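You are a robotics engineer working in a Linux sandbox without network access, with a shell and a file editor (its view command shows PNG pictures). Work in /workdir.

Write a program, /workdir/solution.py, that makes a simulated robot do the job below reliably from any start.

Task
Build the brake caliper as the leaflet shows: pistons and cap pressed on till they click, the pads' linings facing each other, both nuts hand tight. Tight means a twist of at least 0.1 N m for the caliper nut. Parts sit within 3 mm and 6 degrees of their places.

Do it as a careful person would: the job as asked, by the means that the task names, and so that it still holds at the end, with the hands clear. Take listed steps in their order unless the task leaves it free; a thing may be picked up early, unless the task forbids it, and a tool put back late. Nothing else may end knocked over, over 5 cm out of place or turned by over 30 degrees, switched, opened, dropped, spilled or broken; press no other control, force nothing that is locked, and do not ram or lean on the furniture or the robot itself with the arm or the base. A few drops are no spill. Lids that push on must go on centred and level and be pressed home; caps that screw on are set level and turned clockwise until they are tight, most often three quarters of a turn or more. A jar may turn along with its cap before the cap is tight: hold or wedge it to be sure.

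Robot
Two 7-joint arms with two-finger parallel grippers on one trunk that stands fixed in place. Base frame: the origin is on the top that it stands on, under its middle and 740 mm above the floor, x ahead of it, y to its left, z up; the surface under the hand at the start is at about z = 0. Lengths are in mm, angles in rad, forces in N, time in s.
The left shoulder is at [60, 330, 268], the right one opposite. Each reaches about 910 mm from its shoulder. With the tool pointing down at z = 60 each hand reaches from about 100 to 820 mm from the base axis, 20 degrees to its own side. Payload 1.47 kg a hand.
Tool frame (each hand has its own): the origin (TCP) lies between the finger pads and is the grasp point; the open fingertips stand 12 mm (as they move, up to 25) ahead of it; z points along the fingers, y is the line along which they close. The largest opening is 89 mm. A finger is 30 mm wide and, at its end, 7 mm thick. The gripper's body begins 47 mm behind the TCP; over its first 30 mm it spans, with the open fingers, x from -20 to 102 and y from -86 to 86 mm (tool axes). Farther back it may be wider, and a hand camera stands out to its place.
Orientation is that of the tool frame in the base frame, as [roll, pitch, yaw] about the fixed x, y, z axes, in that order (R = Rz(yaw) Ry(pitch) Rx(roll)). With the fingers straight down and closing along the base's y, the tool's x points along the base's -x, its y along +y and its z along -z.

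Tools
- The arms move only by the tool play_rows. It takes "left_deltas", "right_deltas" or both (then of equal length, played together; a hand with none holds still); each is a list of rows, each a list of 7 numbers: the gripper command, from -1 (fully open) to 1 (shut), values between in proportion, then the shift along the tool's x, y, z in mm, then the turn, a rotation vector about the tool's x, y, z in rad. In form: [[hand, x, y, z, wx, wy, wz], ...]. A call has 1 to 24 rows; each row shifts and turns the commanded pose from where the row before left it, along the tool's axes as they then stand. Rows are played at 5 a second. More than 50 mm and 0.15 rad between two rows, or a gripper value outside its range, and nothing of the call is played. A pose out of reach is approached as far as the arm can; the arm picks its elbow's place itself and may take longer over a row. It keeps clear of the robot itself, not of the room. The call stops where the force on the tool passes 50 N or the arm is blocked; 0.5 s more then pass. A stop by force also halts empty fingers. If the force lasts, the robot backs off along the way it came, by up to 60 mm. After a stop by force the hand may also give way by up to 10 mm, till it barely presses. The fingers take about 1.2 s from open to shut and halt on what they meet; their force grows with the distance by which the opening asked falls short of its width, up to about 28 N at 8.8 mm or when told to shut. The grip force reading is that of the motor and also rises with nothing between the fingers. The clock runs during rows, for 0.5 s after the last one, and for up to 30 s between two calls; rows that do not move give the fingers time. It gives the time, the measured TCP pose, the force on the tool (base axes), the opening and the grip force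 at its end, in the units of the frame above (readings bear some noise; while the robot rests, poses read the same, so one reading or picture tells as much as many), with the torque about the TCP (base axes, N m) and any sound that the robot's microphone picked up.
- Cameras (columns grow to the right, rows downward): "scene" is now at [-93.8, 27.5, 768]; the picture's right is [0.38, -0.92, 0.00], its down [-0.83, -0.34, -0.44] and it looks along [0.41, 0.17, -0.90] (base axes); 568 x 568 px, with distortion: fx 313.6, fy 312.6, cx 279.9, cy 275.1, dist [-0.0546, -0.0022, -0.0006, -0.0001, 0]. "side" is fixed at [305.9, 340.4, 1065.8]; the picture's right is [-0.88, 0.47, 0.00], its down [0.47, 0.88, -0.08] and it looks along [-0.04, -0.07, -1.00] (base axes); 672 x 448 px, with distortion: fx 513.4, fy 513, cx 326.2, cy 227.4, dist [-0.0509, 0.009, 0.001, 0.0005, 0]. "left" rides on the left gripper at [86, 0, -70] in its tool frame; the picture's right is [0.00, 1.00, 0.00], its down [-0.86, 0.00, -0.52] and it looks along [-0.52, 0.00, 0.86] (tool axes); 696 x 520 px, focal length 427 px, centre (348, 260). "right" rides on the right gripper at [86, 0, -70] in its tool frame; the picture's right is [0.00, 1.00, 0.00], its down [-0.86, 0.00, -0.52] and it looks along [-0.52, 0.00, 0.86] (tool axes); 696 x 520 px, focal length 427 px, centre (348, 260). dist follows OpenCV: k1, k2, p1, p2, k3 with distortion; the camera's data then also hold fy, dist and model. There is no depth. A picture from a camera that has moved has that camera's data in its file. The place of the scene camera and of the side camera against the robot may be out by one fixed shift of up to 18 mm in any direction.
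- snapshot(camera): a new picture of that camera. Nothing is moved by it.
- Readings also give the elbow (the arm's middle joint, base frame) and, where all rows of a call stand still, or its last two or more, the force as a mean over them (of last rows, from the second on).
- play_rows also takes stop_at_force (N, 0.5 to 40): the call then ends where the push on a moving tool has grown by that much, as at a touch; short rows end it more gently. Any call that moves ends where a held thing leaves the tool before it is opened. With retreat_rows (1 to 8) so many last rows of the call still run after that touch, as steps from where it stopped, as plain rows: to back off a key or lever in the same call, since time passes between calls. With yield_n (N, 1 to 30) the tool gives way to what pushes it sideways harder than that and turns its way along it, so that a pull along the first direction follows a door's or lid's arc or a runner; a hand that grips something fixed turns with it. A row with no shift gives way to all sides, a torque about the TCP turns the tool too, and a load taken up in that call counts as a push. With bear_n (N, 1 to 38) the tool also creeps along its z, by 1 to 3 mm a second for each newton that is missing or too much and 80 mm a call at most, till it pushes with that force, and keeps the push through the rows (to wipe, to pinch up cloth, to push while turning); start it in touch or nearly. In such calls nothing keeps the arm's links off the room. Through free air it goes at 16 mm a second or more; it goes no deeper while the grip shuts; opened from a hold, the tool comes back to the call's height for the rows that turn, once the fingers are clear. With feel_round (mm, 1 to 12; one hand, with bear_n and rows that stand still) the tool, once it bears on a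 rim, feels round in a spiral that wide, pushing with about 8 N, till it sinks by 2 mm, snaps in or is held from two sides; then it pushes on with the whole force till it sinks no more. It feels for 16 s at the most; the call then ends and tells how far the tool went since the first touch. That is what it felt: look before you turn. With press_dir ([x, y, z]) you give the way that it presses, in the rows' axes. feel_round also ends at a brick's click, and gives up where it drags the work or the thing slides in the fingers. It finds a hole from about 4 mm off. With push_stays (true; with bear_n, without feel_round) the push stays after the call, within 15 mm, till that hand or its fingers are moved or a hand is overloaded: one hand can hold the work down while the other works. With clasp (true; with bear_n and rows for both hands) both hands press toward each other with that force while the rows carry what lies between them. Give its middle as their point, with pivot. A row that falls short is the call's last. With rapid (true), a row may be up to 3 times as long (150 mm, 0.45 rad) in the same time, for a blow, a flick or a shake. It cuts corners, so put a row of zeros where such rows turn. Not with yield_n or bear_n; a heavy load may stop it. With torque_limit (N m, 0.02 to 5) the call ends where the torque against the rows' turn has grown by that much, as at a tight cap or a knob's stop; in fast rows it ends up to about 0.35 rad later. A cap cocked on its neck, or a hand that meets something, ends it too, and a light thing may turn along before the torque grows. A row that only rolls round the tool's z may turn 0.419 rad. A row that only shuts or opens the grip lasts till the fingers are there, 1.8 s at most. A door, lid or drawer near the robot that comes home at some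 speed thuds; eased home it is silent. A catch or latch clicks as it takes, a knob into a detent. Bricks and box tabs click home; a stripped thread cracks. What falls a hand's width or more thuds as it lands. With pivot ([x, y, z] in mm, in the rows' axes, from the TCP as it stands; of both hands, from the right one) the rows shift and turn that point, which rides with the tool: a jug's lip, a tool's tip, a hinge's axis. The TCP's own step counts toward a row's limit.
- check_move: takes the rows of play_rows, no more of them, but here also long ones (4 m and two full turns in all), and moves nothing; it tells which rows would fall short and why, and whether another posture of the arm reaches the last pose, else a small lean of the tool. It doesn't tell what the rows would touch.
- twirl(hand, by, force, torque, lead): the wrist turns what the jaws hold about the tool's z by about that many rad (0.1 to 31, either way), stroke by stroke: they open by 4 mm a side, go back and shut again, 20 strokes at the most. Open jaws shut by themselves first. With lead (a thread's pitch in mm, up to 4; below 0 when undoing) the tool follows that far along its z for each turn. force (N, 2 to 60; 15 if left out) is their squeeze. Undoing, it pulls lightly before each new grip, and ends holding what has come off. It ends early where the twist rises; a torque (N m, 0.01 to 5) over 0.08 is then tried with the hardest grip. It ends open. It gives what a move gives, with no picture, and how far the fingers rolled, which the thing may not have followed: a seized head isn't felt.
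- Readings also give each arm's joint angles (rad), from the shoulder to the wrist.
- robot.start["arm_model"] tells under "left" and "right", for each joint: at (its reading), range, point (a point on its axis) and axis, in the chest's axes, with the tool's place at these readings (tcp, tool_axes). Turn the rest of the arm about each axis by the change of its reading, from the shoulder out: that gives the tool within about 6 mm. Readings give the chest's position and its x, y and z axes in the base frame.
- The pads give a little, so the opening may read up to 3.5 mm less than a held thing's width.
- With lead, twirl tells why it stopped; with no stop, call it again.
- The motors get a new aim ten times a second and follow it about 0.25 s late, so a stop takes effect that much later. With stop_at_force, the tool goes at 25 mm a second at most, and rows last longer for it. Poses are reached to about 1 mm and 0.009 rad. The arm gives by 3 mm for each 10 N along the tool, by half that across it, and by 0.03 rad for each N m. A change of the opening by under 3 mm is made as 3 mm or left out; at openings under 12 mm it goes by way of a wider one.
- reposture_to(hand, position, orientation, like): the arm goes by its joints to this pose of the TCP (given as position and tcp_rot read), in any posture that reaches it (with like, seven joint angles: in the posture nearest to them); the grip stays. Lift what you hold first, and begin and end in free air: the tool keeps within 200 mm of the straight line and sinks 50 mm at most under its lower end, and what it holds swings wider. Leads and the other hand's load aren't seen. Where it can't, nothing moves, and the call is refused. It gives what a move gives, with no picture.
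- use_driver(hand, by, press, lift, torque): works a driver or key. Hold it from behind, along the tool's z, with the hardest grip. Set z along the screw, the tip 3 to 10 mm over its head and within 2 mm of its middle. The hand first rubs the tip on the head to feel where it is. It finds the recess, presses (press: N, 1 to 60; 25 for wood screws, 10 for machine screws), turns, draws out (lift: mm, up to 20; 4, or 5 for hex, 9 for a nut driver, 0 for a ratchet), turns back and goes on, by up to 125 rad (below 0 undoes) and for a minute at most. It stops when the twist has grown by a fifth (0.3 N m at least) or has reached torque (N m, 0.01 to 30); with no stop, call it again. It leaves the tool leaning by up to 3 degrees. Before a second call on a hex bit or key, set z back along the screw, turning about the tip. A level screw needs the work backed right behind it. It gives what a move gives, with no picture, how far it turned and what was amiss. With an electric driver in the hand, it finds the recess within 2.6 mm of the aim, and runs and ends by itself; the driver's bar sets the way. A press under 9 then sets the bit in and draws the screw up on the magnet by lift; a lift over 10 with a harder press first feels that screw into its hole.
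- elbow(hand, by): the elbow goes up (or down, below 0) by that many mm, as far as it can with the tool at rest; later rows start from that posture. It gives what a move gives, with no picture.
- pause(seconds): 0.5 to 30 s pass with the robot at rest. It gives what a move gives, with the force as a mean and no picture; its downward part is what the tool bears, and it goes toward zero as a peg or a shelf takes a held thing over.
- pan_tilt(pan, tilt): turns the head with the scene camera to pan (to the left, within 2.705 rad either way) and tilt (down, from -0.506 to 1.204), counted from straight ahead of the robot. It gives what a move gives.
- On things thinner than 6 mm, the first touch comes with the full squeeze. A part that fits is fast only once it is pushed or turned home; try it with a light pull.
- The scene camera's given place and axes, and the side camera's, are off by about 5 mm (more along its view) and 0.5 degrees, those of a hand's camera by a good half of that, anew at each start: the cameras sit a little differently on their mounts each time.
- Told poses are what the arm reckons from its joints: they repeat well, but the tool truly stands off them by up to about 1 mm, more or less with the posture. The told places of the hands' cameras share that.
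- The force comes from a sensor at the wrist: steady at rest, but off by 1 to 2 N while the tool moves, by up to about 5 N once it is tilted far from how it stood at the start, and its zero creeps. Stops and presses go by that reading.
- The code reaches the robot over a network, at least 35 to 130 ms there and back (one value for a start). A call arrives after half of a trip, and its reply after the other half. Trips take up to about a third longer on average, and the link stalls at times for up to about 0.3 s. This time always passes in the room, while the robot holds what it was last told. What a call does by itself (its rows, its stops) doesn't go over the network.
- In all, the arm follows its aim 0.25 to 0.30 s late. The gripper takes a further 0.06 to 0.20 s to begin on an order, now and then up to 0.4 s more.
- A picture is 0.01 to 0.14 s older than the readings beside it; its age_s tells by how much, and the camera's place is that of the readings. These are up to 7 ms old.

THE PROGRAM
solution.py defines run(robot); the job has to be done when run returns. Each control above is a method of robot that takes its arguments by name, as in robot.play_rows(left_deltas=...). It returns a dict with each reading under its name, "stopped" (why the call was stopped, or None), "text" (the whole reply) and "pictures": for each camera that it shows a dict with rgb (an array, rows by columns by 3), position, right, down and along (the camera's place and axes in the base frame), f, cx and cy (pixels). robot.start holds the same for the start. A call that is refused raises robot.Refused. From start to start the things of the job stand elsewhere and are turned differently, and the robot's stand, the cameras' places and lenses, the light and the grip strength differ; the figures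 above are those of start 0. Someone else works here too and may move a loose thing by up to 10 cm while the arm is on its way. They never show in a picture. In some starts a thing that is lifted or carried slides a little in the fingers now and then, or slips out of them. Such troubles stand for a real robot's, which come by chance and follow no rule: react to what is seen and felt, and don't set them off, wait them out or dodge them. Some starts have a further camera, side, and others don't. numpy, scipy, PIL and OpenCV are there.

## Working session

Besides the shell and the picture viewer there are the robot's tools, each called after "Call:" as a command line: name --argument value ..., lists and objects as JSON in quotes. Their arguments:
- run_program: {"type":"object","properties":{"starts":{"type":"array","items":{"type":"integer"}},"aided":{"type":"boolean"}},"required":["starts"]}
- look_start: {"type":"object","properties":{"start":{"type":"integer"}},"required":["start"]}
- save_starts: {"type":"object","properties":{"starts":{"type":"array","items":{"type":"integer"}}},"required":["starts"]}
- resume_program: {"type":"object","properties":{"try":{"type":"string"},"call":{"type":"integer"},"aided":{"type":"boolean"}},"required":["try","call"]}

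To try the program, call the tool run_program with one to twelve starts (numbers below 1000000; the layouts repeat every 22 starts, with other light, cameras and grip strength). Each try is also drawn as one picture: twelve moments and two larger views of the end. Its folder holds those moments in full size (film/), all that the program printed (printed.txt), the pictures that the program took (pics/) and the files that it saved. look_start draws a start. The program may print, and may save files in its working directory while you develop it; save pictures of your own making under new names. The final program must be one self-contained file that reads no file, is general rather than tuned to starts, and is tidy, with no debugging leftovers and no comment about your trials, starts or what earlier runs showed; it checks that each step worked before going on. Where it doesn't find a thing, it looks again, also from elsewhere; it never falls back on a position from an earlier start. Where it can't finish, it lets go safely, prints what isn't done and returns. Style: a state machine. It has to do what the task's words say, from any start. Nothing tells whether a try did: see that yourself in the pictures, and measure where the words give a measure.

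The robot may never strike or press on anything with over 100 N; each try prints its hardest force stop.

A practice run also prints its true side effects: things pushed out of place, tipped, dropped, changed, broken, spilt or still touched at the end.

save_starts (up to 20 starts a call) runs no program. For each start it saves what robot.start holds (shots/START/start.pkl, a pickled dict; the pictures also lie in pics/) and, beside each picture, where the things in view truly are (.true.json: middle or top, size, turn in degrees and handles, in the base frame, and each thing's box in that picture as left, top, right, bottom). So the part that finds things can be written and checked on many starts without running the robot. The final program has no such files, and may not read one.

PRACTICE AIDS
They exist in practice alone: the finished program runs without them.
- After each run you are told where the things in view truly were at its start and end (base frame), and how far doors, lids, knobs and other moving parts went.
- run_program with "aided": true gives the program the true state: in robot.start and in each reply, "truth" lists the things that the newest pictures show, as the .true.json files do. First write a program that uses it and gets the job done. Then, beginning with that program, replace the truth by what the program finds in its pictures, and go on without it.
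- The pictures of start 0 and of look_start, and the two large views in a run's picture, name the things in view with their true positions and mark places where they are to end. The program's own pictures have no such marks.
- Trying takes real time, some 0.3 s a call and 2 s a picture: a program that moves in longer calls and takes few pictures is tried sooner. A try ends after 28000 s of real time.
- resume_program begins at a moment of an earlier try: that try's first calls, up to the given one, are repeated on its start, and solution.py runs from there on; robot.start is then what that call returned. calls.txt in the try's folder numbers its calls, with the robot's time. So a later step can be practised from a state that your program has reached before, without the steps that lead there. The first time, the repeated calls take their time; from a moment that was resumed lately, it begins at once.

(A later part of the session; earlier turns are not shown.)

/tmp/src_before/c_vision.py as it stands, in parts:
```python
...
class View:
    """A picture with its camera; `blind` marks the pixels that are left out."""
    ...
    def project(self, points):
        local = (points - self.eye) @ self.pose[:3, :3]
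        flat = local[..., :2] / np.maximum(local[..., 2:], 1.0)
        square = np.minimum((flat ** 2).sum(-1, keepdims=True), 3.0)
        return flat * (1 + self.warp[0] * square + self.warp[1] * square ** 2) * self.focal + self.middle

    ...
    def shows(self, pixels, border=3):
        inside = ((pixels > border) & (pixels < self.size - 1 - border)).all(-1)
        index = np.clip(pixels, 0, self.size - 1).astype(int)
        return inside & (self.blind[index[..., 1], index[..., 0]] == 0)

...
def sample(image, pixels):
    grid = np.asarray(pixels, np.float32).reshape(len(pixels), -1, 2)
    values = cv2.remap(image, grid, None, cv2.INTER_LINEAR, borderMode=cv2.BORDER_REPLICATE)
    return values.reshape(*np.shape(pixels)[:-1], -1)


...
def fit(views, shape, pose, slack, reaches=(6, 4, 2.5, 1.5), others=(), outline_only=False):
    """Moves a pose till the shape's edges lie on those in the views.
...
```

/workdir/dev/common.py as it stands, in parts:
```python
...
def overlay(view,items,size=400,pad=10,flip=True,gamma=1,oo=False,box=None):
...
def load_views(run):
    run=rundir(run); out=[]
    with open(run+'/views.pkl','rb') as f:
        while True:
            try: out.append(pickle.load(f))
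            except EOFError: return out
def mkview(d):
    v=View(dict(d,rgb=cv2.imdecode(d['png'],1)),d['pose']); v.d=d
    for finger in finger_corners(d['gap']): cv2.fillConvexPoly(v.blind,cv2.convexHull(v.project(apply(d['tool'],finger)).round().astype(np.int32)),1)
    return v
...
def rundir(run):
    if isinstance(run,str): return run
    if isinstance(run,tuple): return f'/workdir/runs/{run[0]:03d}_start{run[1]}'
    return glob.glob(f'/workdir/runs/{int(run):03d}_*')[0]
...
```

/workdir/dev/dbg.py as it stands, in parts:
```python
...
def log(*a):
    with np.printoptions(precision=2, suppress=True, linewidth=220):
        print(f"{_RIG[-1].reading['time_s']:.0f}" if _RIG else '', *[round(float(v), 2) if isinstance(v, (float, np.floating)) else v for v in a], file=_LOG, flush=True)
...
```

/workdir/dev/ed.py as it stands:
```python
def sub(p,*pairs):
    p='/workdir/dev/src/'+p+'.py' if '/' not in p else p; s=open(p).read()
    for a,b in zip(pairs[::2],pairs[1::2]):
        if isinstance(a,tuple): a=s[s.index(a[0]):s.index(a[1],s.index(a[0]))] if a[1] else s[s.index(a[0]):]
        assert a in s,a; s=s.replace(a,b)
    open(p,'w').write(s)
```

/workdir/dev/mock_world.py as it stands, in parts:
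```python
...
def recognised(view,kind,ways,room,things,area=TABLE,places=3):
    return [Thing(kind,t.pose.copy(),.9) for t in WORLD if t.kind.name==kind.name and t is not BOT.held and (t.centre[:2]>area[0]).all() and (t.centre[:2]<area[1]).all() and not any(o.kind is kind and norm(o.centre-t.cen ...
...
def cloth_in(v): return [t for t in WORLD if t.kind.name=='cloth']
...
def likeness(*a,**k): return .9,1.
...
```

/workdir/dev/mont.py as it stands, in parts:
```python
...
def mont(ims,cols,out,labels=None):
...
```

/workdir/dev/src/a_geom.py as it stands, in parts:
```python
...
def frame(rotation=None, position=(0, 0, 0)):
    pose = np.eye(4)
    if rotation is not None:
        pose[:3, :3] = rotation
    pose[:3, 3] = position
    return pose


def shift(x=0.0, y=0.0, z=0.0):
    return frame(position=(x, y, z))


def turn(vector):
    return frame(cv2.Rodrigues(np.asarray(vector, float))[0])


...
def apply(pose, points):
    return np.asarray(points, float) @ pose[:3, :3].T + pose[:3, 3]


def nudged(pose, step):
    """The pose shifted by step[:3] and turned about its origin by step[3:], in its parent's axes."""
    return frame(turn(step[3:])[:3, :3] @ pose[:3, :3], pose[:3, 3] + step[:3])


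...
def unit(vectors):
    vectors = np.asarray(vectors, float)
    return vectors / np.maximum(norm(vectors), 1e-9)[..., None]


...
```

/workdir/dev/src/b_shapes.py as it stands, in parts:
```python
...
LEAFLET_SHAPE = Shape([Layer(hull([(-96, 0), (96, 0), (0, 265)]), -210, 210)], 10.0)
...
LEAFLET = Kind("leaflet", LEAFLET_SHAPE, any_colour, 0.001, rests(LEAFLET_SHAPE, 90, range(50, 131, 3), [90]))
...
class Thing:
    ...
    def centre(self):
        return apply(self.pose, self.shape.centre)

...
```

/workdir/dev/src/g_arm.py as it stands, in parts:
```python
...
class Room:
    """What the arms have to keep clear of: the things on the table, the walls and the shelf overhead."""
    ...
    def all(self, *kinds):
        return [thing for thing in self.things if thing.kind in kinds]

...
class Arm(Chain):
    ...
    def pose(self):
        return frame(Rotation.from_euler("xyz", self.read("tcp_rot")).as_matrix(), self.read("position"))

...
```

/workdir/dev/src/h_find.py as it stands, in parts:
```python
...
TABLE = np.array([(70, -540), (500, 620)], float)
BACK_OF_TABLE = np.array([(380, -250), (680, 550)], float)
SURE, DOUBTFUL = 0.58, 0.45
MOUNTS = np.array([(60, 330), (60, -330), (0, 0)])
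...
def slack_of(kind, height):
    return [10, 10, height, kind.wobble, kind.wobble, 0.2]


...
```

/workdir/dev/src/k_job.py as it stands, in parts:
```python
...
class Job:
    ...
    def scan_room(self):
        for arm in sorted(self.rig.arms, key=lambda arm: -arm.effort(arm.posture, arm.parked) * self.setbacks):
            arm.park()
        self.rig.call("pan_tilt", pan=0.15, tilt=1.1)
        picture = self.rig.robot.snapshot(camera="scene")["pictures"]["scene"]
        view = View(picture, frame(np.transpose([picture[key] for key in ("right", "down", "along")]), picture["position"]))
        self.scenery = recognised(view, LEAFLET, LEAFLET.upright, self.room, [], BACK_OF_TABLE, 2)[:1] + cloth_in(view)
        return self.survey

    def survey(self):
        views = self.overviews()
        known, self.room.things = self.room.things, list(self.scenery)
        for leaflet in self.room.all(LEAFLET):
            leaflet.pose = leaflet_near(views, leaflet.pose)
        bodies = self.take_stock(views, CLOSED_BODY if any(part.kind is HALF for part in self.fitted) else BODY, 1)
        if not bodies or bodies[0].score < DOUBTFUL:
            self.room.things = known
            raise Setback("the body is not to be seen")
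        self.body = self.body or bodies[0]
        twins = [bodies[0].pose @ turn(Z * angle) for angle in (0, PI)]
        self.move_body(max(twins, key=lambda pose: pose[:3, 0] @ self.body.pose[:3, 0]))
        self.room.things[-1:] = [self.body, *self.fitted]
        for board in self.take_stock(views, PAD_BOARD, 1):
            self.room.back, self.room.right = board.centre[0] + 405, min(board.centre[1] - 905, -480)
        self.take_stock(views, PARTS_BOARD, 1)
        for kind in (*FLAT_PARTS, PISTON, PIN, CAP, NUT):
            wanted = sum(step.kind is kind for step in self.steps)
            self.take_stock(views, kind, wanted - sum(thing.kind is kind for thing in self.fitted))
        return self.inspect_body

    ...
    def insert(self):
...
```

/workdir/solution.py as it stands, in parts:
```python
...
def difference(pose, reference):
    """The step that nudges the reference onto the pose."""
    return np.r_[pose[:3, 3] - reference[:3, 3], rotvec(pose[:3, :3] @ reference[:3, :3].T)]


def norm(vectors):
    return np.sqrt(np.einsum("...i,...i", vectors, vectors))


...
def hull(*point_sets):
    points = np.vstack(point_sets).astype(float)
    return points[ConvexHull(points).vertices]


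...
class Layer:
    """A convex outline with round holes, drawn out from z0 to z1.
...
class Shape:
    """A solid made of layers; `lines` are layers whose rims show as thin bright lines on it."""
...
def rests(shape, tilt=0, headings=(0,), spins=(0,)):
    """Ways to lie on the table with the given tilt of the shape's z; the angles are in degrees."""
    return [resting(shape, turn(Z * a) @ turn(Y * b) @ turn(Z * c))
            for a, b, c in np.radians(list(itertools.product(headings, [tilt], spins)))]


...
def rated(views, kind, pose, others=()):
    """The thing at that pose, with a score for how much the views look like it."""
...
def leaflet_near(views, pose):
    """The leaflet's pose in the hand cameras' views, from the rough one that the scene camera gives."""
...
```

View /workdir/v/a.png

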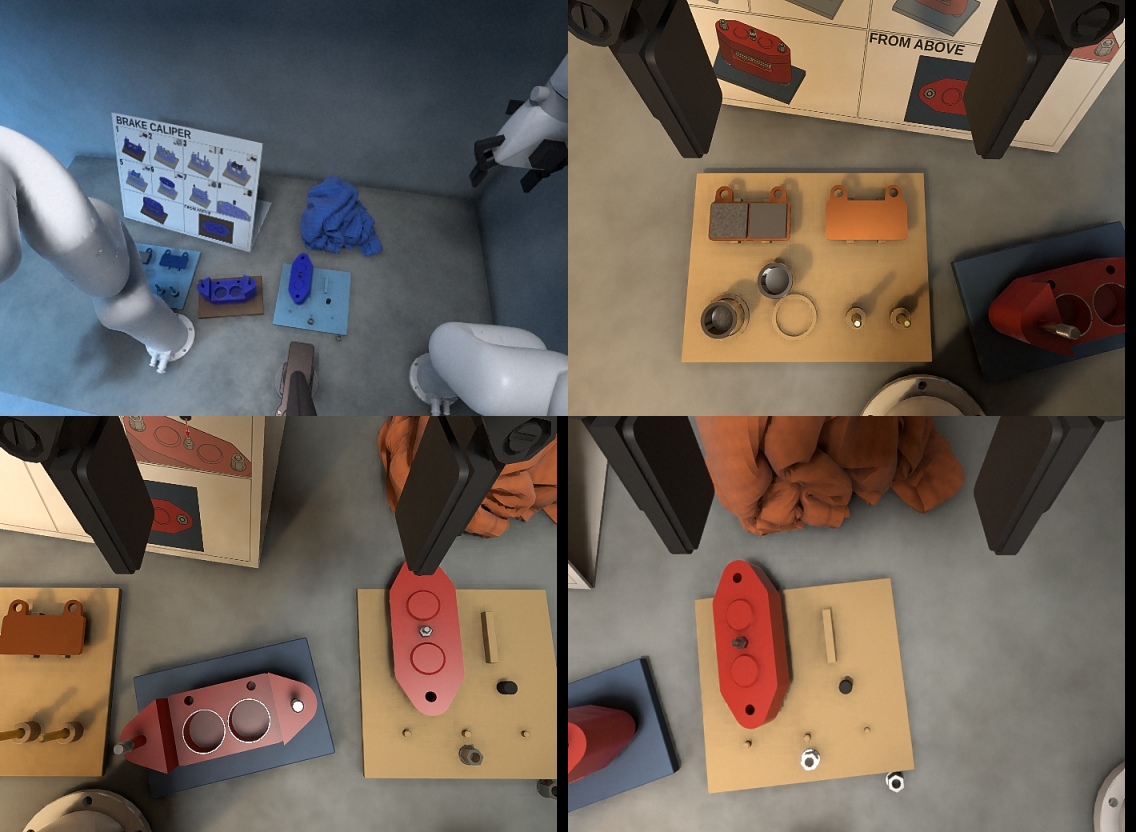

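```bash
cd /workdir; python3 -c "
import json,glob
f=glob.glob('shots/5/pics/*scene*.true.json')+glob.glob('shots/5/*scene*.true.json');print(f)
d=json.load(open(f[0]));print(json.dumps(d)[:1800])"; ls shots | tr '\n' ' '; grep -h -o 'eaflet\[[^]]*\][0-9.]*' runs/029*/log.txt runs/030*/log.txt runs/031*/log.txt | wc -l; for d in runs/029* runs/030* runs/031*; do s=${d##*start}; echo "$((s%22)) $s $(grep -h -o 'eaflet\[[^]]*\][0-9.]*' $d/log.txt | sed 's/eaflet//; s/, 13[0-9]//; s/ //' | head -8| tr '\n' ' ')"; done | sort -n; cat dev/src/a_geom.py | sed -n 95,195p
```

```text
['shots/5/pics/000_scene.true.json']
{"time_s": 0.0, "things": [{"name": "caliper body", "centre": [191.0, 202.0, 60.0], "size": [170.0, 110.0, 120.0], "yaw": -77.0, "tilt": 0, "foot_top_z": [0.0, 120.0], "box": [233, 259, 302, 308]}, {"name": "pad pin", "centre": [175.0, 390.0, 32.0], "size": [7.0, 7.0, 45.0], "yaw": -90.0, "tilt": 0, "foot_top_z": [9.0, 54.0]}, {"name": "brake pad", "centre": [271.0, 490.0, 23.0], "size": [76.0, 52.0, 9.0], "yaw": -90.0, "tilt": 0, "foot_top_z": [18.0, 27.0]}, {"name": "brake pad", "centre": [271.0, 380.0, 23.0], "size": [76.0, 52.0, 9.0], "yaw": 90.0, "tilt": 180, "foot_top_z": [18.0, 27.0], "box": [216, 230, 238, 247]}, {"name": "outer caliper half", "centre": [266.0, 26.0, 35.0], "size": [146.0, 56.0, 36.0], "yaw": -179.0, "tilt": 17, "foot_top_z": [9.0, 60.0], "box": [324, 258, 354, 307]}, {"name": "brake piston", "centre": [175.0, 510.0, 20.0], "size": [32.0, 32.0, 22.0], "yaw": -90.0, "tilt": 0, "foot_top_z": [9.0, 31.0]}, {"name": "caliper nut", "centre": [156.0, -16.0, 15.0], "size": [17.0, 17.0, 12.0], "yaw": 63.0, "tilt": 0, "foot_top_z": [9.0, 21.0], "box": [336, 323, 343, 330]}, {"name": "brake piston", "centre": [208.0, 462.0, 20.0], "size": [32.0, 32.0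, 22.0], "yaw": -167.0, "tilt": 0, "foot_top_z": [9.0, 31.0]}, {"name": "caliper nut", "centre": [126.0, -91.0, 6.0], "size": [17.0, 17.0, 12.0], "yaw": -92.0, "tilt": 0, "foot_top_z": [0.0, 12.0], "box": [358, 346, 366, 353]}, {"name": "bleed nipple cap", "centre": [217.0, -55.0, 16.0], "size": [12.0, 12.0, 13.0], "yaw": -31.0, "tilt": 0, "foot_top_z": [9.0, 22.0]}, {"name": "orange t-shirt", "centre": [467.0, -47.0, 44.0], "corners": [[551.0, -148.0, 2.0], [530.0, 28.0, 61.0], [376.0, 24.0, 3.0], [402.0, -195.0, 7.0]], "top_z": 144.0, "own_corners": [[373.0, -56.0, 4.0], [477.0, -28.0, 2.0], [386.0, -176.0, 
0 1 10 11 12 13 14 15 16 17 18 19 2 20 21 22 23 24 25 3 4 44 5 6 7 8 9 130
0 264 [506,332]0.64 [506,331]0.61 [506,332]0.62 [506,332]0.51 
0 330 [503,334]0.54 [503,334]0.58 
1 309 [506,344]0.55 [506,344]0.56 [505,344]0.56 [506,343]0.56 [506,344]0.55 [506,344]0.55 [506,344]0.56 
1 309 [510,340]0.56 [510,351]0.57 [510,351]0.58 [511,341]0.56 [510,351]0.57 [515,339]0.58 [510,342]0.57 
2 266 [473,314]0.56 [473,317]0.55 [472,316]0.58 [472,316]0.57 
3 267 [499,95]0.70 [498,95]0.72 [494,97]0.71 [495,97]0.72 [498,95]0.72 [498,95]0.72 
3 333 [498,96]0.73 
4 312 [500,-18]0.70 [501,-26]0.71 
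5 269 [464,374]0.52 [464,374]0.52 [464,374]0.52 [464,374]0.52 [463,373]0.51 [463,374]0.51 [463,373]0.52 [464,374]0.51 
5 335 [559,364]0.36 [318,224]0.39 [497,361]0.53 [498,361]0.54 
6 292 [489,350]0.54 [488,349]0.55 
7 271 [494,153]0.74 [494,153]0.74 [493,153]0.73 [494,153]0.74 
7 337 [496,153]0.70 [495,151]0.70 
8 316 [486,144]0.76 [485,144]0.76 [486,145]0.75 
8 316 [487,144]0.74 
8 338 [486,143]0.72 
9 273 [538,133]0.79 [537,132]0.78 [537,126]0.78 [537,133]0.82 [537,133]0.79 
10 274 [470,317]0.65 [469,316]0.65 [469,316]0.65 [469,316]0.65 
12 232 [488,-13]0.69 [486,-12]0.69 
12 276 [488,-12]0.72 
12 276 [488,-12]0.72 [487,-11]0.72 [487,-11]0.72 [487,-12]0.72 [487,-12]0.72 [486,-12]0.72 [487,-12]0.72 [486,-11]0.72 
12 298 [494,-9]0.67 [487,-13]0.70 
13 277 [558,42]0.66 [557,43]0.67 [557,43]0.66 [557,43]0.66 
13 343 [558,35]0.64 
14 278 [558,216]0.74 [557,215]0.74 [557,215]0.74 
15 279 [511,297]0.69 [510,287]0.70 [510,297]0.70 [510,287]0.69 
17 303 [541,109]0.74 [539,111]0.75 [539,109]0.75 [541,109]0.75 
17 303 [541,109]0.76 [539,111]0.75 
18 304 [489,126]0.66 [489,126]0.65 
18 304 [490,125]0.65 [486,115]0.66 [491,116]0.66 [484,123]0.66 [485,115]0.66 [488,125]0.66 [486,115]0.66 [485,115]0.66 
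18 348 [487,114]0.73 [486,114]0.72 [486,114]0.72 [487,114]0.73 [486,114]0.73 [487,114]0.72 [487,114]0.72 [486,114]0.73 
19 305 [525,190]0.69 
20 284 [485,74]0.72 [484,74]0.71 
20 284 [485,75]0.74 [484,85]0.71 [484,85]0.73 [485,84]0.74 [484,85]0.73 
21 307 [465,367]0.75 
21 351 [465,357]0.67 [464,357]0.69 

    `edges` names what shows in a picture: t(op rim), b(ottom rim), s(ides).
    """

    CELL = 0.25
    BORDER = 12.0

    def __init__(self, outline, z0, z1, holes=(), edges="tbs"):
        self.outline, self.z0, self.z1, self.holes, self.edges = outline, z0, z1, holes, edges
        self.corners = np.vstack([np.c_[outline, np.full(len(outline), z)] for z in (z0, z1)])
        self.cell = max(self.CELL, np.ptp(outline, axis=0).max() / 600)
        self.corner = outline.min(0) - self.BORDER
        columns, rows = np.ceil((outline.max(0) + self.BORDER - self.corner) / self.cell).astype(int)
        mask = np.zeros((rows, columns), np.uint8)
        for contour, value in [(outline, 1)] + [(hole, 0) for hole in holes]:
            cv2.fillPoly(mask, [np.round((contour - self.corner) / self.cell * 16).astype(np.int32)], value, shift=4)
        outside, inside = (cv2.distanceTransform(m, cv2.DIST_L2, 5) for m in (1 - mask, mask))
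        self.map = (outside - inside) * self.cell

    def across(self, points):
        cells = (points[..., :2] - self.corner) / self.cell
        kept = np.clip(cells, 0, np.array(self.map.shape[::-1]) - 1)
        index = (kept + 0.5).astype(int)
        return self.map[index[..., 1], index[..., 0]] + norm(cells - kept) * self.cell

    def distance(self, points):
        across = self.across(points)
        along = np.maximum(self.z0 - points[..., 2], points[..., 2] - self.z1)
        return np.where((across > 0) & (along > 0), np.hypot(across, along), np.maximum(across, along))

    def edge_samples(self, spacing):
        """Rows of point, tangent and the normals of the two faces that meet there."""
        rows = []
        for contour in [self.outline] + [hole[::-1] for hole in self.holes]:
            sides = np.roll(contour, -1, 0) - contour
            tangents = np.c_[unit(sides), np.zeros(len(sides))]
            normals = np.cross(tangents, Z)
            ends = np.cumsum(norm(sides))
            count = max(16, int(ends[-1] / spacing))
            for at in (np.arange(count) + 0.5) * ends[-1] / count:
                i = np.searchsorted(ends, at)
                point = contour[i] + sides[i] - tangents[i, :2] * (ends[i] - at)
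                for letter, z, face in (("t", self.z1, Z), ("b", self.z0, -Z)):
                    if letter in self.edges:
                        rows.append([[*point, z], tangents[i], normals[i], face])
            if contour is self.outline and "s" in self.edges:
                count = int((self.z1 - self.z0) / spacing)
                for i, k in itertools.product(range(len(contour)), range(count)):
                    z = self.z0 + (k + 0.5) * (self.z1 - self.z0) / count
                    rows.append([[*contour[i], z], Z, normals[i], normals[i - 1]])
        return np.array(rows).reshape(-1, 4, 3)


class Shape:
    """A solid made of layers; `lines` are layers whose rims show as thin bright lines on it."""

    RAY_STEPS = np.array([0.8, 1.5, 2.5, 4, 6, 8.5, 11.5, 15, 19, 24, 30, 37, 45, 55, 70])

    def __init__(self, layers, spacing=2.0, lines=()):
        self.layers = layers
        corners = np.vstack([layer.corners for layer in layers])
        self.corners = corners[ConvexHull(corners).vertices]
        self.centre = (corners.min(0) + corners.max(0)) / 2
        self.radius = norm(corners - self.centre).max()
        self.cell = max(0.3, self.radius / 170)
        self.grid_corner = corners.min(0) - self.cell
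        xs, ys, zs = (np.arange(low, high + 2 * self.cell, self.cell) for low, high in zip(self.grid_corner, corners.max(0)))
        self.solid = np.zeros((len(xs), len(ys), len(zs)), bool)
        for layer in layers:
            inside = layer.across(np.dstack(np.meshgrid(xs, ys, indexing="ij"))) < -0.8 * self.cell
            self.solid[:, :, (zs > layer.z0 + 0.6 * self.cell) & (zs < layer.z1 - 0.6 * self.cell)] |= inside[..., None]
        samples = [layer.edge_samples(spacing) for layer in [*layers, *lines]]
        self.is_line = np.concatenate([np.full(len(rows), i >= len(layers)) for i, rows in enumerate(samples)])
        self.points, self.tangents, self.face_a, self.face_b = np.vstack(samples).transpose(1, 0, 2)
        self.is_crease = (self.face_a * self.face_b).sum(1) < 0.7
        beside = 0.7 * (self.face_a - self.face_b)
        protrudes = np.minimum(*(self.distance(self.points + k * beside) for k in (1, -1))) > -0.5
        self.keep(self.is_line | ~self.is_crease | protrudes)

    def keep(self, chosen):
        for name in ("points", "tangents", "face_a", "face_b", "is_line", "is_crease"):
            setattr(self, name, getattr(self, name)[chosen])

    def distance(self, points):
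        return np.min([layer.distance(points) for layer in self.layers], axis=0)

    def hides(self, points, eye):
        """Which points lie behind the solid as seen from the eye (all in its own frame)."""
        along = points[:, None] + unit(eye - points)[:, None] * self.RAY_STEPS[:, None]
        cells = np.clip((along - self.grid_corner) / self.cell + 0.5, 0, np.array(self.solid.shape) - 1).astype(int)
        return self.solid[cells[..., 0], cells[..., 1], cells[..., 2]].any(1)

    def visible(self, eye, outline_only=False):
        """Indices of the edge samples that show from the eye."""
        sight = eye - self.points
        front_a, front_b = (sight * self.face_a).sum(1) > 0, (sight * self.face_b).sum(1) > 0
        shown = front_a != front_b
        if not outline_only:
            shown |= self.is_crease & front_a
        index = np.flatnonzero(shown)
        return index[~self.hides((self.points + 0.15 * (self.face_a + self.face_b))[index], eye)]
```

```bash
cd /workdir/dev; cat >> common.py <<'EOF'
import json
def scene_of(run,k=1):
    f=sorted(glob.glob(rundir(run)+'/pics/*scene.png'),key=lambda s:int(os.path.basename(s).split('_')[0]))[k]
    c=json.load(open(f[:-3]+'json')); c['rgb']=cv2.imread(f)[:,:,::-1].copy()
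    return View(c,frame(np.transpose([c[k] for k in ('right','down','along')]),c['position']))
EOF
cat mont.py; cat > /tmp/u1.py <<'EOF'
import sys; sys.path.insert(0,'/workdir/dev')
from common import *
ims=[]
for run in ((31,335),(31,330),(31,309),(31,351),(31,333),(29,266)):
    try: v=scene_of(run)
    except Exception as e: print(e); continue
    f=recognised(v,LEAFLET,LEAFLET.upright,Room(),[],BACK_OF_TABLE,2)
    print(run,[(t.centre.round().tolist(),round(t.score,2), round(np.degrees(np.arctan2(t.pose[1,2],t.pose[0,2])))) for t in f[:4]])
    ims.append(overlay(v,[(LEAFLET_SHAPE,f[0].pose)],400,flip=False,box=(70,80,400,320)))
mont(ims,3,'/workdir/v/a.png')
EOF
python3 /tmp/u1.py
```

```text
import cv2,numpy as np,sys,glob
def mont(ims,cols,out,labels=None):
    h=max(i.shape[0] for i in ims); w=max(i.shape[1] for i in ims)
    rows=(len(ims)+cols-1)//cols
    M=np.zeros((rows*h,cols*w,3),np.uint8)
    for k,i in enumerate(ims):
        if i.ndim==2: i=np.dstack([i]*3)
        M[k//cols*h:k//cols*h+i.shape[0],k%cols*w:k%cols*w+i.shape[1]]=i
        if labels: cv2.putText(M,str(labels[k]),(k%cols*w+3,k//cols*h+16),0,.55,(0,255,255),1,cv2.LINE_AA)
    cv2.imwrite(out,M)
if __name__=='__main__':
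    # mont.py out cols scale crop(x0,y0,x1,y1 or -) files
    out,cols,sc,crop=sys.argv[1:5]; fs=sys.argv[5:]
    ims=[]
    for f in fs:
        i=cv2.imread(f)
        if 'left' in f or 'right' in f: i=i[::-1,::-1]
        if crop!='-':
            a=[int(v) for v in crop.split(',')]; i=i[a[1]:a[3],a[0]:a[2]]
        ims.append(cv2.resize(i,None,fx=float(sc),fy=float(sc),interpolation=cv2.INTER_CUBIC if float(sc)>1 else cv2.INTER_AREA))
    mont(ims,int(cols),out,[f.split('/')[-1][:-4] for f in fs])
(31, 335) [([310.0, 255.0, 132.0], 0.38, -99), ([310.0, 255.0, 132.0], 0.37, 81), ([422.0, 551.0, 132.0], 0.37, 108), ([422.0, 550.0, 132.0], 0.36, -72)]
(31, 330) [([558.0, 332.0, 133.0], 0.54, 86), ([560.0, 332.0, 133.0], 0.53, -95), ([546.0, 330.0, 132.0], 0.49, 84), ([544.0, 330.0, 132.0], 0.48, -97)]
(31, 309) [([521.0, 337.0, 132.0], 0.56, -95), ([521.0, 337.0, 132.0], 0.56, -95), ([521.0, 337.0, 132.0], 0.55, 85), ([521.0, 337.0, 132.0], 0.55, 85)]
(31, 351) [([482.0, 368.0, 132.0], 0.67, -80), ([482.0, 369.0, 132.0], 0.67, 100), ([482.0, 369.0, 132.0], 0.67, 100), ([482.0, 369.0, 132.0], 0.67, -80)]
(31, 333) [([501.0, 92.0, 132.0], 0.73, -95), ([501.0, 92.0, 132.0], 0.73, 85), ([499.0, 94.0, 133.0], 0.72, 89), ([499.0, 94.0, 133.0], 0.71, -91)]
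(29, 266) [([463.0, 305.0, 132.0], 0.56, -102), ([463.0, 305.0, 132.0], 0.56, 78), ([462.0, 303.0, 132.0], 0.55, -102), ([462.0, 303.0, 132.0], 0.55, 78)]
```

View /workdir/v/a.png

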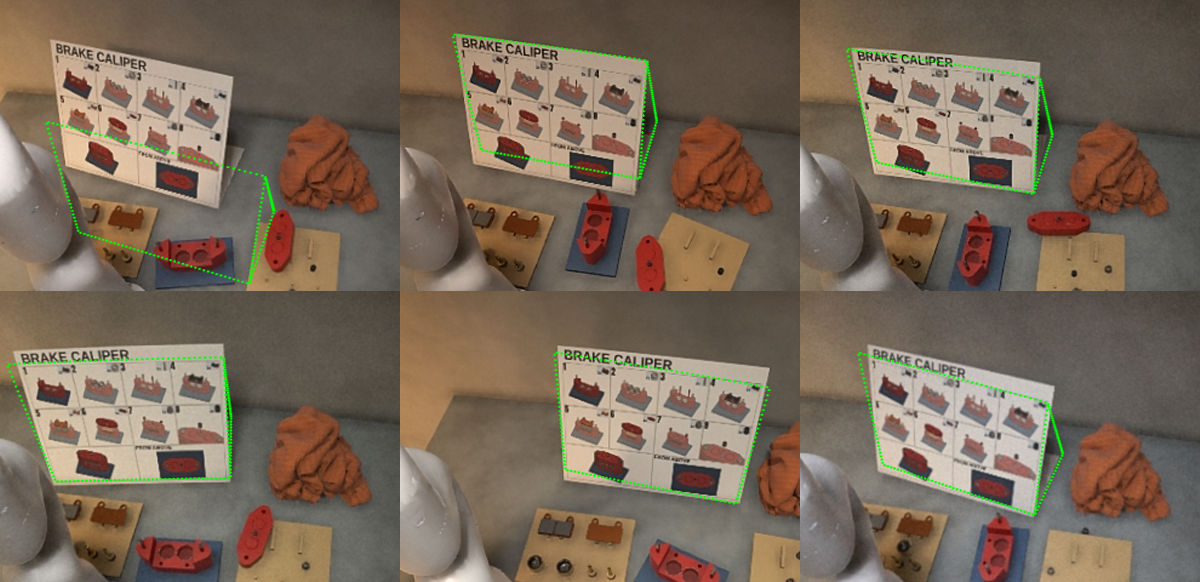

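```bash
cd /workdir/dev; cat > /tmp/u2.py <<'EOF'
import sys; sys.path.insert(0,'/workdir/dev')
from common import *
from scipy.optimize import minimize
from scipy.ndimage import map_coordinates
def corners(W,H,Dp,x,y,a):
    return apply(shift(x,y)@turn(Z*a),np.array([(0,W/2,0),(0,-W/2,0),(Dp,-W/2,H),(Dp,W/2,H)]))
def contrast(v,g,c,w):
    tot=0
    for i in range(4):
        P=np.linspace(c[i],c[(i+1)%4],50)[2:-2]; p=v.project(P); t=unit(p[-1]-p[0]); n=np.array([t[1],-t[0]])
        n*=np.sign((v.project(c.mean(0))-p[20])@n)
        a,b=(map_coordinates(g,(p+k*w*n).T[::-1],order=1) for k in (1,-1))
        tot+=np.tanh((a-b)*2).mean()
    return tot
ims=[]
for run,x0 in (((31,335),(400,365,-.15)),((31,330),(420,333,-.08)),((31,309),(425,340,-.08)),((31,351),(388,352,.17)),((31,333),(405,98,-.08)),((29,266),(370,322,-.2)),((31,343),(460,40,0)),((31,303),(445,110,0)),((31,338),(390,143,0)),((30,312),(405,-20,0))):
    v=scene_of(run); best=None
    for da in (0,-.1,.1):
      p=np.array([420,285,105,*x0],float); p[5]+=da; sc=np.array([10,10,10,10,10,.03])
      for s in (4,2,1):
        g=cv2.GaussianBlur(np.log(v.rgb.min(2)+10.),(0,0),s*.7)
        r=minimize(lambda d:-contrast(v,g,corners(*(p+d*sc)),s),np.zeros(6),method='Powell',bounds=[(-4,4)]*6); p=p+r.x*sc
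      if best is None or r.fun<best[0]: best=(r.fun,p)
    p=best[1]; print(run,p,round(best[0],2),'L',np.hypot(p[1],p[2]).round())
    im=cv2.resize(v.rgb[80:320,70:400,::-1],None,fx=1.2,fy=1.2)
    cv2.polylines(im,[((v.project(corners(*p))-(70,80))*1.2).round().astype(np.int32)],True,(0,255,0)); ims.append(im)
S=[]
for n in range(22):
    st=pickle.load(open(f'/workdir/shots/{n}/start.pkl','rb'))
    if 'side' in st['pictures']: S.append(cv2.resize(st['pictures']['side']['rgb'][:,:,::-1],None,fx=.59,fy=.59,interpolation=cv2.INTER_AREA))
mont(ims[:3]+S[:6],3,'/workdir/v/a.png')
EOF
python3 /tmp/u2.py
```

```text
(31, 335) [423.1  264.23 149.94 393.26 373.86  -0.16] -3.01 L 304.0
(31, 330) [421.66 264.32 147.39 414.28 363.18  -0.08] -1.36 L 303.0
(31, 309) [411.72 260.95 144.09 407.47 322.98  -0.  ] -1.35 L 298.0
(31, 351) [421.6  262.81 150.47 375.35 351.11   0.17] -2.98 L 303.0
(31, 333) [456.85 263.69 149.17 390.62  75.76  -0.01] -2.3 L 303.0
(29, 266) [420.48 259.39 154.55 353.88 328.18  -0.17] -2.82 L 302.0
(31, 343) [443.21 267.11 140.95 455.99  41.07  -0.02] -2.03 L 302.0
(31, 303) [415.84 264.82 144.45 430.98  77.01   0.12] -1.33 L 302.0
(31, 338) [415.16 276.42 115.54 395.48 156.36  -0.02] -1.84 L 300.0
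(30, 312) [421.83 261.09 151.37 400.61 -29.55   0.17] -3.06 L 302.0
```

View /workdir/v/a.png

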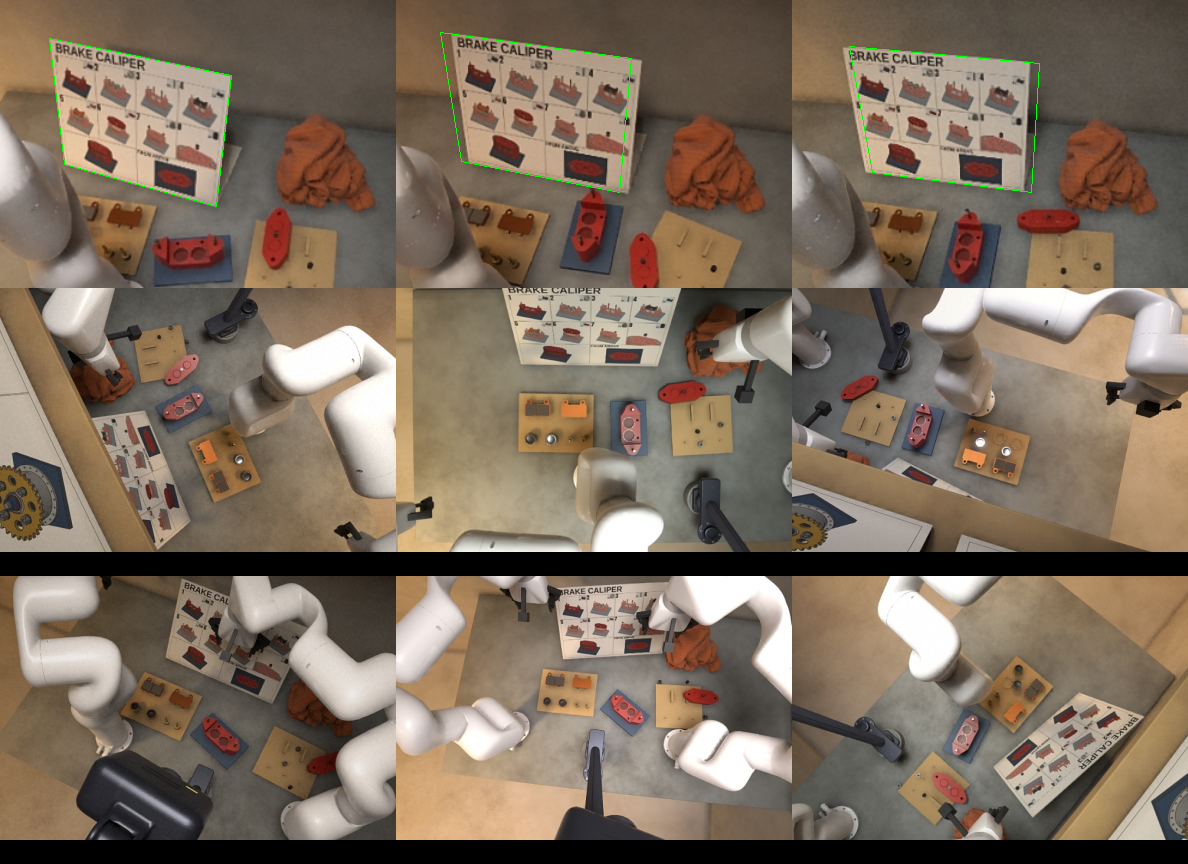

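```bash
cd /workdir/dev; rm -rf /tmp/src_031; cp -r src /tmp/src_031; cp ../solution.py solution_031.py; cat ed.py; python3 - <<'EOF'
from ed import sub
sub('b_shapes','''LEAFLET_SHAPE = Shape([Layer(hull([(-96, 0), (96, 0), (0, 265)]), -210, 210)], 10.0)''',
'''LEAFLET_SHAPE = Shape([Layer(hull([(75, 0), (73, 0), (-75, 262), (-77, 261)]), -210, 210),
                       Layer(hull([(70, 0), (-90, 0), (-76, 252)]), -205, 205, edges="")], 10.0)''',
'''def grey(colours, _):''','''def pale(colours, surroundings):
    return colours.min(-1) > 1.2 * np.median(surroundings.min(-1))


def grey(colours, _):''',
'LEAFLET_SHAPE, any_colour, 0.001, rests(LEAFLET_SHAPE, 90, range(50, 131, 3), [90])','LEAFLET_SHAPE, pale, 0.001, rests(LEAFLET_SHAPE, 90, range(50, 131, 2), [90])')
sub('h_find','range(-60, 25, 3), (-15, 0, 15)','range(-30, 31, 3), range(-20, 21, 10)')
EOF
cat > /tmp/u1.py <<'EOF'
import sys; sys.path.insert(0,'/workdir/dev')
from common import *
import time
for d in sorted(glob.glob('/workdir/runs/029*')+glob.glob('/workdir/runs/03[01]*'),key=lambda s:int(s.split('start')[1])%22):
    v=scene_of(d); t=time.time()
    f=recognised(v,LEAFLET,LEAFLET.upright,Room(),[],BACK_OF_TABLE,2)
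    views=[mkview(x) for x in load_views(d)[:4]]
    p=leaflet_near(views,f[0].pose)
    g=[x for x in f if norm(difference(x.pose,f[0].pose)*[1,1,1,100,100,100])>25]
    s=lambda p:(*p[:2,3].round().astype(int).tolist(),round(np.degrees(np.arctan2(p[1,2],p[0,2]))))
    print(int(d.split('start')[1])%22,s(f[0].pose),round(f[0].score,2),round(g[0].score,2) if g else '', s(p),round(rated(views,LEAFLET,p).score,2))
EOF
python3 /tmp/u1.py
```

```text
def sub(p,*pairs):
    p='/workdir/dev/src/'+p+'.py' if '/' not in p else p; s=open(p).read()
    for a,b in zip(pairs[::2],pairs[1::2]):
        if isinstance(a,tuple): a=s[s.index(a[0]):s.index(a[1],s.index(a[0]))] if a[1] else s[s.index(a[0]):]
        assert a in s,a; s=s.replace(a,b)
    open(p,'w').write(s)
0 (474, 321, 85) 0.91 0.28 (486, 341, 85) 0.24
0 (489, 336, 85) 0.91 0.39 (482, 336, 85) 0.23
1 (474, 345, 90) 0.57 0.31 (485, 342, 89) 0.22
1 (474, 345, 90) 0.58 0.37 (485, 337, 89) 0.22
2 (428, 315, 80) 0.89 0.23 (452, 317, 80) 0.27
3 (473, 96, 89) 0.85 0.35 (474, 96, 89) 0.22
3 (466, 93, 90) 0.9 0.31 (473, 97, 90) 0.21
4 (475, -17, 100) 0.9 0.51 (481, -31, 100) 0.23
5 (446, 364, 81) 0.88 0.25 (443, 377, 81) 0.22
5 (468, 362, 81) 0.89 0.22 (448, 385, 81) 0.22
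6 (460, 356, 88) 0.88 0.33 (468, 359, 89) 0.29
7 (474, 164, 81) 0.94 0.59 (473, 157, 82) 0.27
7 (481, 162, 82) 0.95 0.56 (475, 156, 81) 0.22
8 (471, 156, 89) 0.89 0.53 (465, 144, 90) 0.28
8 (472, 135, 92) 0.8 0.42 (465, 144, 89) 0.22
8 (471, 135, 92) 0.8 0.4 (466, 144, 89) 0.23
9 (524, 117, 93) 0.88 0.37 (517, 126, 92) 0.2
10 (457, 310, 89) 0.8 0.39 (449, 315, 90) 0.25
12 (460, 1, 93) 0.9 0.41 (467, -12, 93) 0.23
12 (466, -11, 93) 0.89 0.43 (467, -13, 93) 0.25
12 (480, -20, 93) 0.92 0.42 (466, -13, 93) 0.24
12 (460, 1, 93) 0.9 0.42 (467, -12, 93) 0.26
13 (527, 31, 89) 0.92 0.38 (537, 45, 88) 0.18
13 (529, 26, 89) 0.92 0.47 (548, 49, 88) 0.19
14 (540, 231, 89) 0.88 0.55 (547, 219, 88) 0.26
15 (475, 298, 90) 0.67 0.64 (490, 289, 90) 0.22
17 (503, 106, 97) 0.88 0.15 (520, 105, 97) 0.21
17 (503, 106, 97) 0.88 0.22 (520, 105, 97) 0.2
18 (481, 91, 102) 0.87 0.51 (467, 108, 103) 0.21
18 (472, 105, 103) 0.92 0.23 (466, 109, 103) 0.25
18 (472, 104, 103) 0.92 0.24 (466, 109, 103) 0.26
19 (501, 195, 86) 0.88 0.62 (504, 193, 86) 0.2
20 (455, 83, 94) 0.91 0.36 (465, 73, 93) 0.31
20 (455, 83, 94) 0.91 0.34 (465, 73, 93) 0.32
21 (450, 364, 100) 0.88 0.52 (445, 353, 99) 0.24
21 (440, 345, 100) 0.91 0.53 (446, 353, 99) 0.24
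```

```bash
cd /workdir/dev; python3 - <<'EOF'
from ed import sub
sub('h_find',('def leaflet_near','def cloth_in'),'''def leaflet_near(views, pose):
    """The leaflet as the views show it, from a rough pose."""
    def score(option):
        return sum(np.prod(likeness(view, LEAFLET_SHAPE, option)) for view in views)

    options = [nudged(pose, np.array([x, y, 0, 0, 0, angle]))
               for x, y, angle in itertools.product(range(-30, 31, 3), range(-21, 22, 7), (-0.04, -0.02, 0, 0.02, 0.04))]
    fits = [fit(views, LEAFLET_SHAPE, option, slack_of(LEAFLET, 0.1), (6, 4, 2)) for option in sorted(options, key=score)[-10:]]
    return rated(views, LEAFLET, max(fits, key=score))


''')
EOF
cat > /tmp/u1.py <<'EOF'
import sys; sys.path.insert(0,'/workdir/dev')
from common import *
import time
ims=[]
for d in sorted(glob.glob('/workdir/runs/029*')+glob.glob('/workdir/runs/03[01]*'),key=lambda s:int(s.split('start')[1])%22):
    v=scene_of(d); t=time.time()
    f=recognised(v,LEAFLET,LEAFLET.upright,Room(),[],BACK_OF_TABLE,2)
    views=[mkview(x) for x in load_views(d)[:4]]
    g=leaflet_near([v],f[0].pose)
    h=leaflet_near(views,g.pose)
    s=lambda p:(*p[:2,3].round().astype(int).tolist(),round(np.degrees(np.arctan2(p[1,2],p[0,2]))))
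    print(int(d.split('start')[1])%22,round(f[0].score,2),s(g.pose),round(g.score,2), s(h.pose),round(time.time()-t),end=' | ')
    if f[0].score<.7: ims.append(overlay(v,[(LEAFLET_SHAPE,f[0].pose),(LEAFLET_SHAPE,g.pose)],400,flip=False,box=(70,80,400,320)))
mont(ims,3,'/workdir/v/a.png')
EOF
python3 /tmp/u1.py
```

```text
0 0.91 (474, 321, 85) 0.91 (486, 341, 85) 4 | 0 0.91 (489, 336, 85) 0.91 (482, 336, 85) 4 | 1 0.57 (476, 345, 90) 0.63 (485, 342, 89) 4 | 1 0.58 (478, 345, 89) 0.72 (485, 344, 89) 4 | 2 0.89 (428, 315, 80) 0.89 (452, 317, 80) 4 | 3 0.85 (474, 96, 89) 0.86 (474, 96, 89) 4 | 3 0.9 (466, 93, 90) 0.9 (473, 97, 90) 4 | 4 0.9 (475, -17, 100) 0.9 (479, -21, 100) 4 | 5 0.88 (446, 364, 81) 0.88 (442, 373, 82) 4 | 5 0.89 (468, 362, 81) 0.89 (454, 377, 81) 4 | 6 0.88 (460, 356, 88) 0.88 (475, 350, 89) 4 | 7 0.94 (474, 165, 81) 0.94 (473, 157, 82) 3 | 7 0.95 (481, 162, 82) 0.95 (475, 156, 81) 5 | 8 0.89 (470, 157, 89) 0.89 (465, 144, 90) 4 | 8 0.8 (472, 135, 92) 0.81 (465, 144, 89) 5 | 8 0.8 (471, 135, 92) 0.8 (466, 144, 89) 5 | 9 0.88 (523, 118, 93) 0.87 (516, 141, 92) 5 | 10 0.8 (460, 309, 88) 0.88 (449, 323, 90) 4 | 12 0.9 (460, 1, 93) 0.9 (467, -12, 93) 5 | 12 0.89 (466, -11, 93) 0.89 (467, -13, 93) 5 | 12 0.92 (480, -20, 93) 0.92 (467, -13, 93) 4 | 12 0.9 (460, 1, 93) 0.9 (467, -12, 93) 4 | 13 0.92 (527, 31, 89) 0.92 (537, 45, 88) 4 | 13 0.92 (529, 26, 89) 0.92 (547, 48, 88) 4 | 14 0.88 (540, 231, 89) 0.88 (547, 219, 88) 5 | 15 0.67 (485, 299, 90) 0.9 (490, 286, 90) 4 | 17 0.88 (504, 105, 97) 0.88 (520, 105, 97) 4 | 17 0.88 (503, 105, 97) 0.88 (520, 105, 97) 4 | 18 0.87 (481, 93, 102) 0.88 (467, 108, 103) 4 | 18 0.92 (472, 104, 103) 0.91 (466, 109, 103) 4 | 18 0.92 (472, 104, 103) 0.92 (466, 109, 103) 4 | 19 0.88 (501, 195, 86) 0.88 (504, 193, 86) 4 | 20 0.91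 (455, 83, 94) 0.91 (473, 70, 93) 4 | 20 0.91 (455, 83, 94) 0.91 (472, 70, 93) 4 | 21 0.88 (450, 364, 100) 0.88 (445, 353, 99) 4 | 21 0.91 (439, 346, 100) 0.91 (444, 361, 99) 4 | 
```

```bash
cd /workdir/dev; sed -n 1,92p src/a_geom.py; python3 - <<'EOF'
from ed import sub
sub('h_find',('def leaflet_near','def cloth_in'),'''def leaflet_in(views, pose, spans, step):
    """The leaflet's pose within `spans` (x, y, turn) of a rough one: where the views are brighter inside its rim than outside."""
    shape = LEAFLET_SHAPE
    rims = shape.centre + (shape.points - shape.centre) * (1 + np.array([-step, step])[:, None, None] / 150)

    def contrast(view, option):
        pixels = view.project(apply(option, rims))
        inside, outside = np.log(sample(view.smooth, pixels).min(-1) + 10)
        return np.tanh(2 * (inside - outside)) @ view.shows(pixels).all(0)

    grid = itertools.product(*(np.arange(-span, span + stride / 2, stride) for span, stride in zip(spans, step * np.array([1, 1.5, 0.005]))))
    options = [nudged(pose, np.array([x, y, 0, 0, 0, angle])) for x, y, angle in grid]
    return max(options, key=lambda option: sum(contrast(view, option) for view in views))


''','BACK_OF_TABLE = np.array([(380, -250), (680, 550)], float)\n','')
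sub('b_shapes','''def pale(colours, surroundings):
    return colours.min(-1) > 1.2 * np.median(surroundings.min(-1))


''','','LEAFLET_SHAPE, pale, 0.001, rests(LEAFLET_SHAPE, 90, range(50, 131, 2), [90])','LEAFLET_SHAPE, any_colour, 0.001, rests(LEAFLET_SHAPE, 90, [90], [90])')
sub('k_job','''        self.scenery = recognised(view, LEAFLET, LEAFLET.upright, self.room, [], BACK_OF_TABLE, 2)[:1] + cloth_in(view)
''','''        rough = leaflet_in([view], shift(510, 150) @ LEAFLET.upright[0], (150, 400, 0.42), 12)
        self.scenery = [Thing(LEAFLET, leaflet_in([view], rough, (21, 27, 0.09), 3)), *cloth_in(view)]
''','leaflet_near(views, leaflet.pose)','leaflet_in(views, leaflet.pose, (30, 27, 0.03), 3)')
EOF
cat > /tmp/u1.py <<'EOF'
import sys; sys.path.insert(0,'/workdir/dev')
from common import *
import time
for d in sorted(glob.glob('/workdir/runs/029*')+glob.glob('/workdir/runs/03[01]*'),key=lambda s:int(s.split('start')[1])%22):
    v=scene_of(d); t=time.time()
    views=[mkview(x) for x in load_views(d)[:4]]
    rough = leaflet_in([v], shift(510, 150) @ LEAFLET.upright[0], (150, 400, 0.42), 12)
    g=leaflet_in([v], rough, (21, 27, 0.09), 3)
    h=leaflet_in(views, g, (30, 27, 0.03), 3)
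    s=lambda p:'%d,%d,%d'%(*p[:2,3].round().astype(int).tolist(),round(np.degrees(np.arctan2(p[1,2],p[0,2]))))
    print(int(d.split('start')[1])%22,s(g), s(h),end=' | ')
print(time.time()-t)
EOF
python3 /tmp/u1.py
```

```text
import itertools
from dataclasses import dataclass, field, replace

import cv2
import numpy as np
from scipy.spatial import ConvexHull
from scipy.spatial.transform import Rotation

# --------------------------------------------------------------------------- geometry

X, Y, Z = np.eye(3)
PI = np.pi


def frame(rotation=None, position=(0, 0, 0)):
    pose = np.eye(4)
    if rotation is not None:
        pose[:3, :3] = rotation
    pose[:3, 3] = position
    return pose


def shift(x=0.0, y=0.0, z=0.0):
    return frame(position=(x, y, z))


def turn(vector):
    return frame(cv2.Rodrigues(np.asarray(vector, float))[0])


def rotvec(pose):
    return Rotation.from_matrix(pose[..., :3, :3]).as_rotvec()


def inverse(pose):
    return frame(pose[:3, :3].T, -pose[:3, :3].T @ pose[:3, 3])


def apply(pose, points):
    return np.asarray(points, float) @ pose[:3, :3].T + pose[:3, 3]


def nudged(pose, step):
    """The pose shifted by step[:3] and turned about its origin by step[3:], in its parent's axes."""
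    return frame(turn(step[3:])[:3, :3] @ pose[:3, :3], pose[:3, 3] + step[:3])


def difference(pose, reference):
    """The step that nudges the reference onto the pose."""
    return np.r_[pose[:3, 3] - reference[:3, 3], rotvec(pose[:3, :3] @ reference[:3, :3].T)]


def norm(vectors):
    return np.sqrt(np.einsum("...i,...i", vectors, vectors))


def unit(vectors):
    vectors = np.asarray(vectors, float)
    return vectors / np.maximum(norm(vectors), 1e-9)[..., None]


def angle_between(a, b):
    return float(np.arctan2(norm(np.cross(a, b)), np.dot(a, b)))


def aligning(a, b):
    """The smallest turn that takes direction a to direction b."""
    axis = np.cross(a, b)
    if norm(axis) < 1e-9:
        axis = np.cross(a, X if abs(a[0]) < 0.9 else Y)
    return turn(unit(axis) * angle_between(a, b))


def heading(vector):
    return float(np.arctan2(vector[1], vector[0]))


def circle(radius, centre=(0, 0), corners=48):
    angles = np.arange(corners) * 2 * PI / corners
    return np.c_[np.cos(angles), np.sin(angles)] * radius + centre


def hull(*point_sets):
    points = np.vstack(point_sets).astype(float)
    return points[ConvexHull(points).vertices]


def rectangle(x0, x1, y0, y1, rounding=0.0):
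    corners = itertools.product((x0 + rounding, x1 - rounding), (y0 + rounding, y1 - rounding))
    return hull(*[circle(rounding, corner, 24) for corner in corners])


0 476,322,85 484,330,85 | 0 488,335,86 482,335,86 | 1 478,340,89 484,340,89 | 1 478,340,89 484,344,89 | 2 428,312,81 452,317,81 | 3 476,96,89 472,96,89 | 3 466,92,90 472,96,89 | 4 472,-16,99 478,-20,100 | 5 446,362,81 442,376,81 | 5 466,362,81 446,376,81 | 6 460,358,88 466,348,89 | 7 472,164,81 472,160,82 | 7 482,164,82 476,160,81 | 8 470,160,89 464,146,89 | 8 472,137,90 464,146,89 | 8 472,137,90 464,146,89 | 9 524,119,93 514,132,93 | 10 460,308,89 448,317,90 | 12 460,2,93 466,-12,93 | 12 466,-12,93 466,-12,93 | 12 482,-20,93 466,-16,93 | 12 458,2,93 466,-12,93 | 13 526,29,89 536,42,88 | 13 530,24,89 536,42,88 | 14 538,232,89 536,214,88 | 15 484,299,91 488,290,90 | 17 506,106,97 518,110,98 | 17 506,106,97 520,101,97 | 18 478,92,102 466,110,103 | 18 472,106,102 466,110,103 | 18 472,106,102 464,110,103 | 19 500,196,86 502,191,86 | 20 454,83,94 464,74,93 | 20 454,83,94 464,74,93 | 21 448,362,100 446,348,99 | 21 440,348,99 446,348,99 | 5.788483619689941
```

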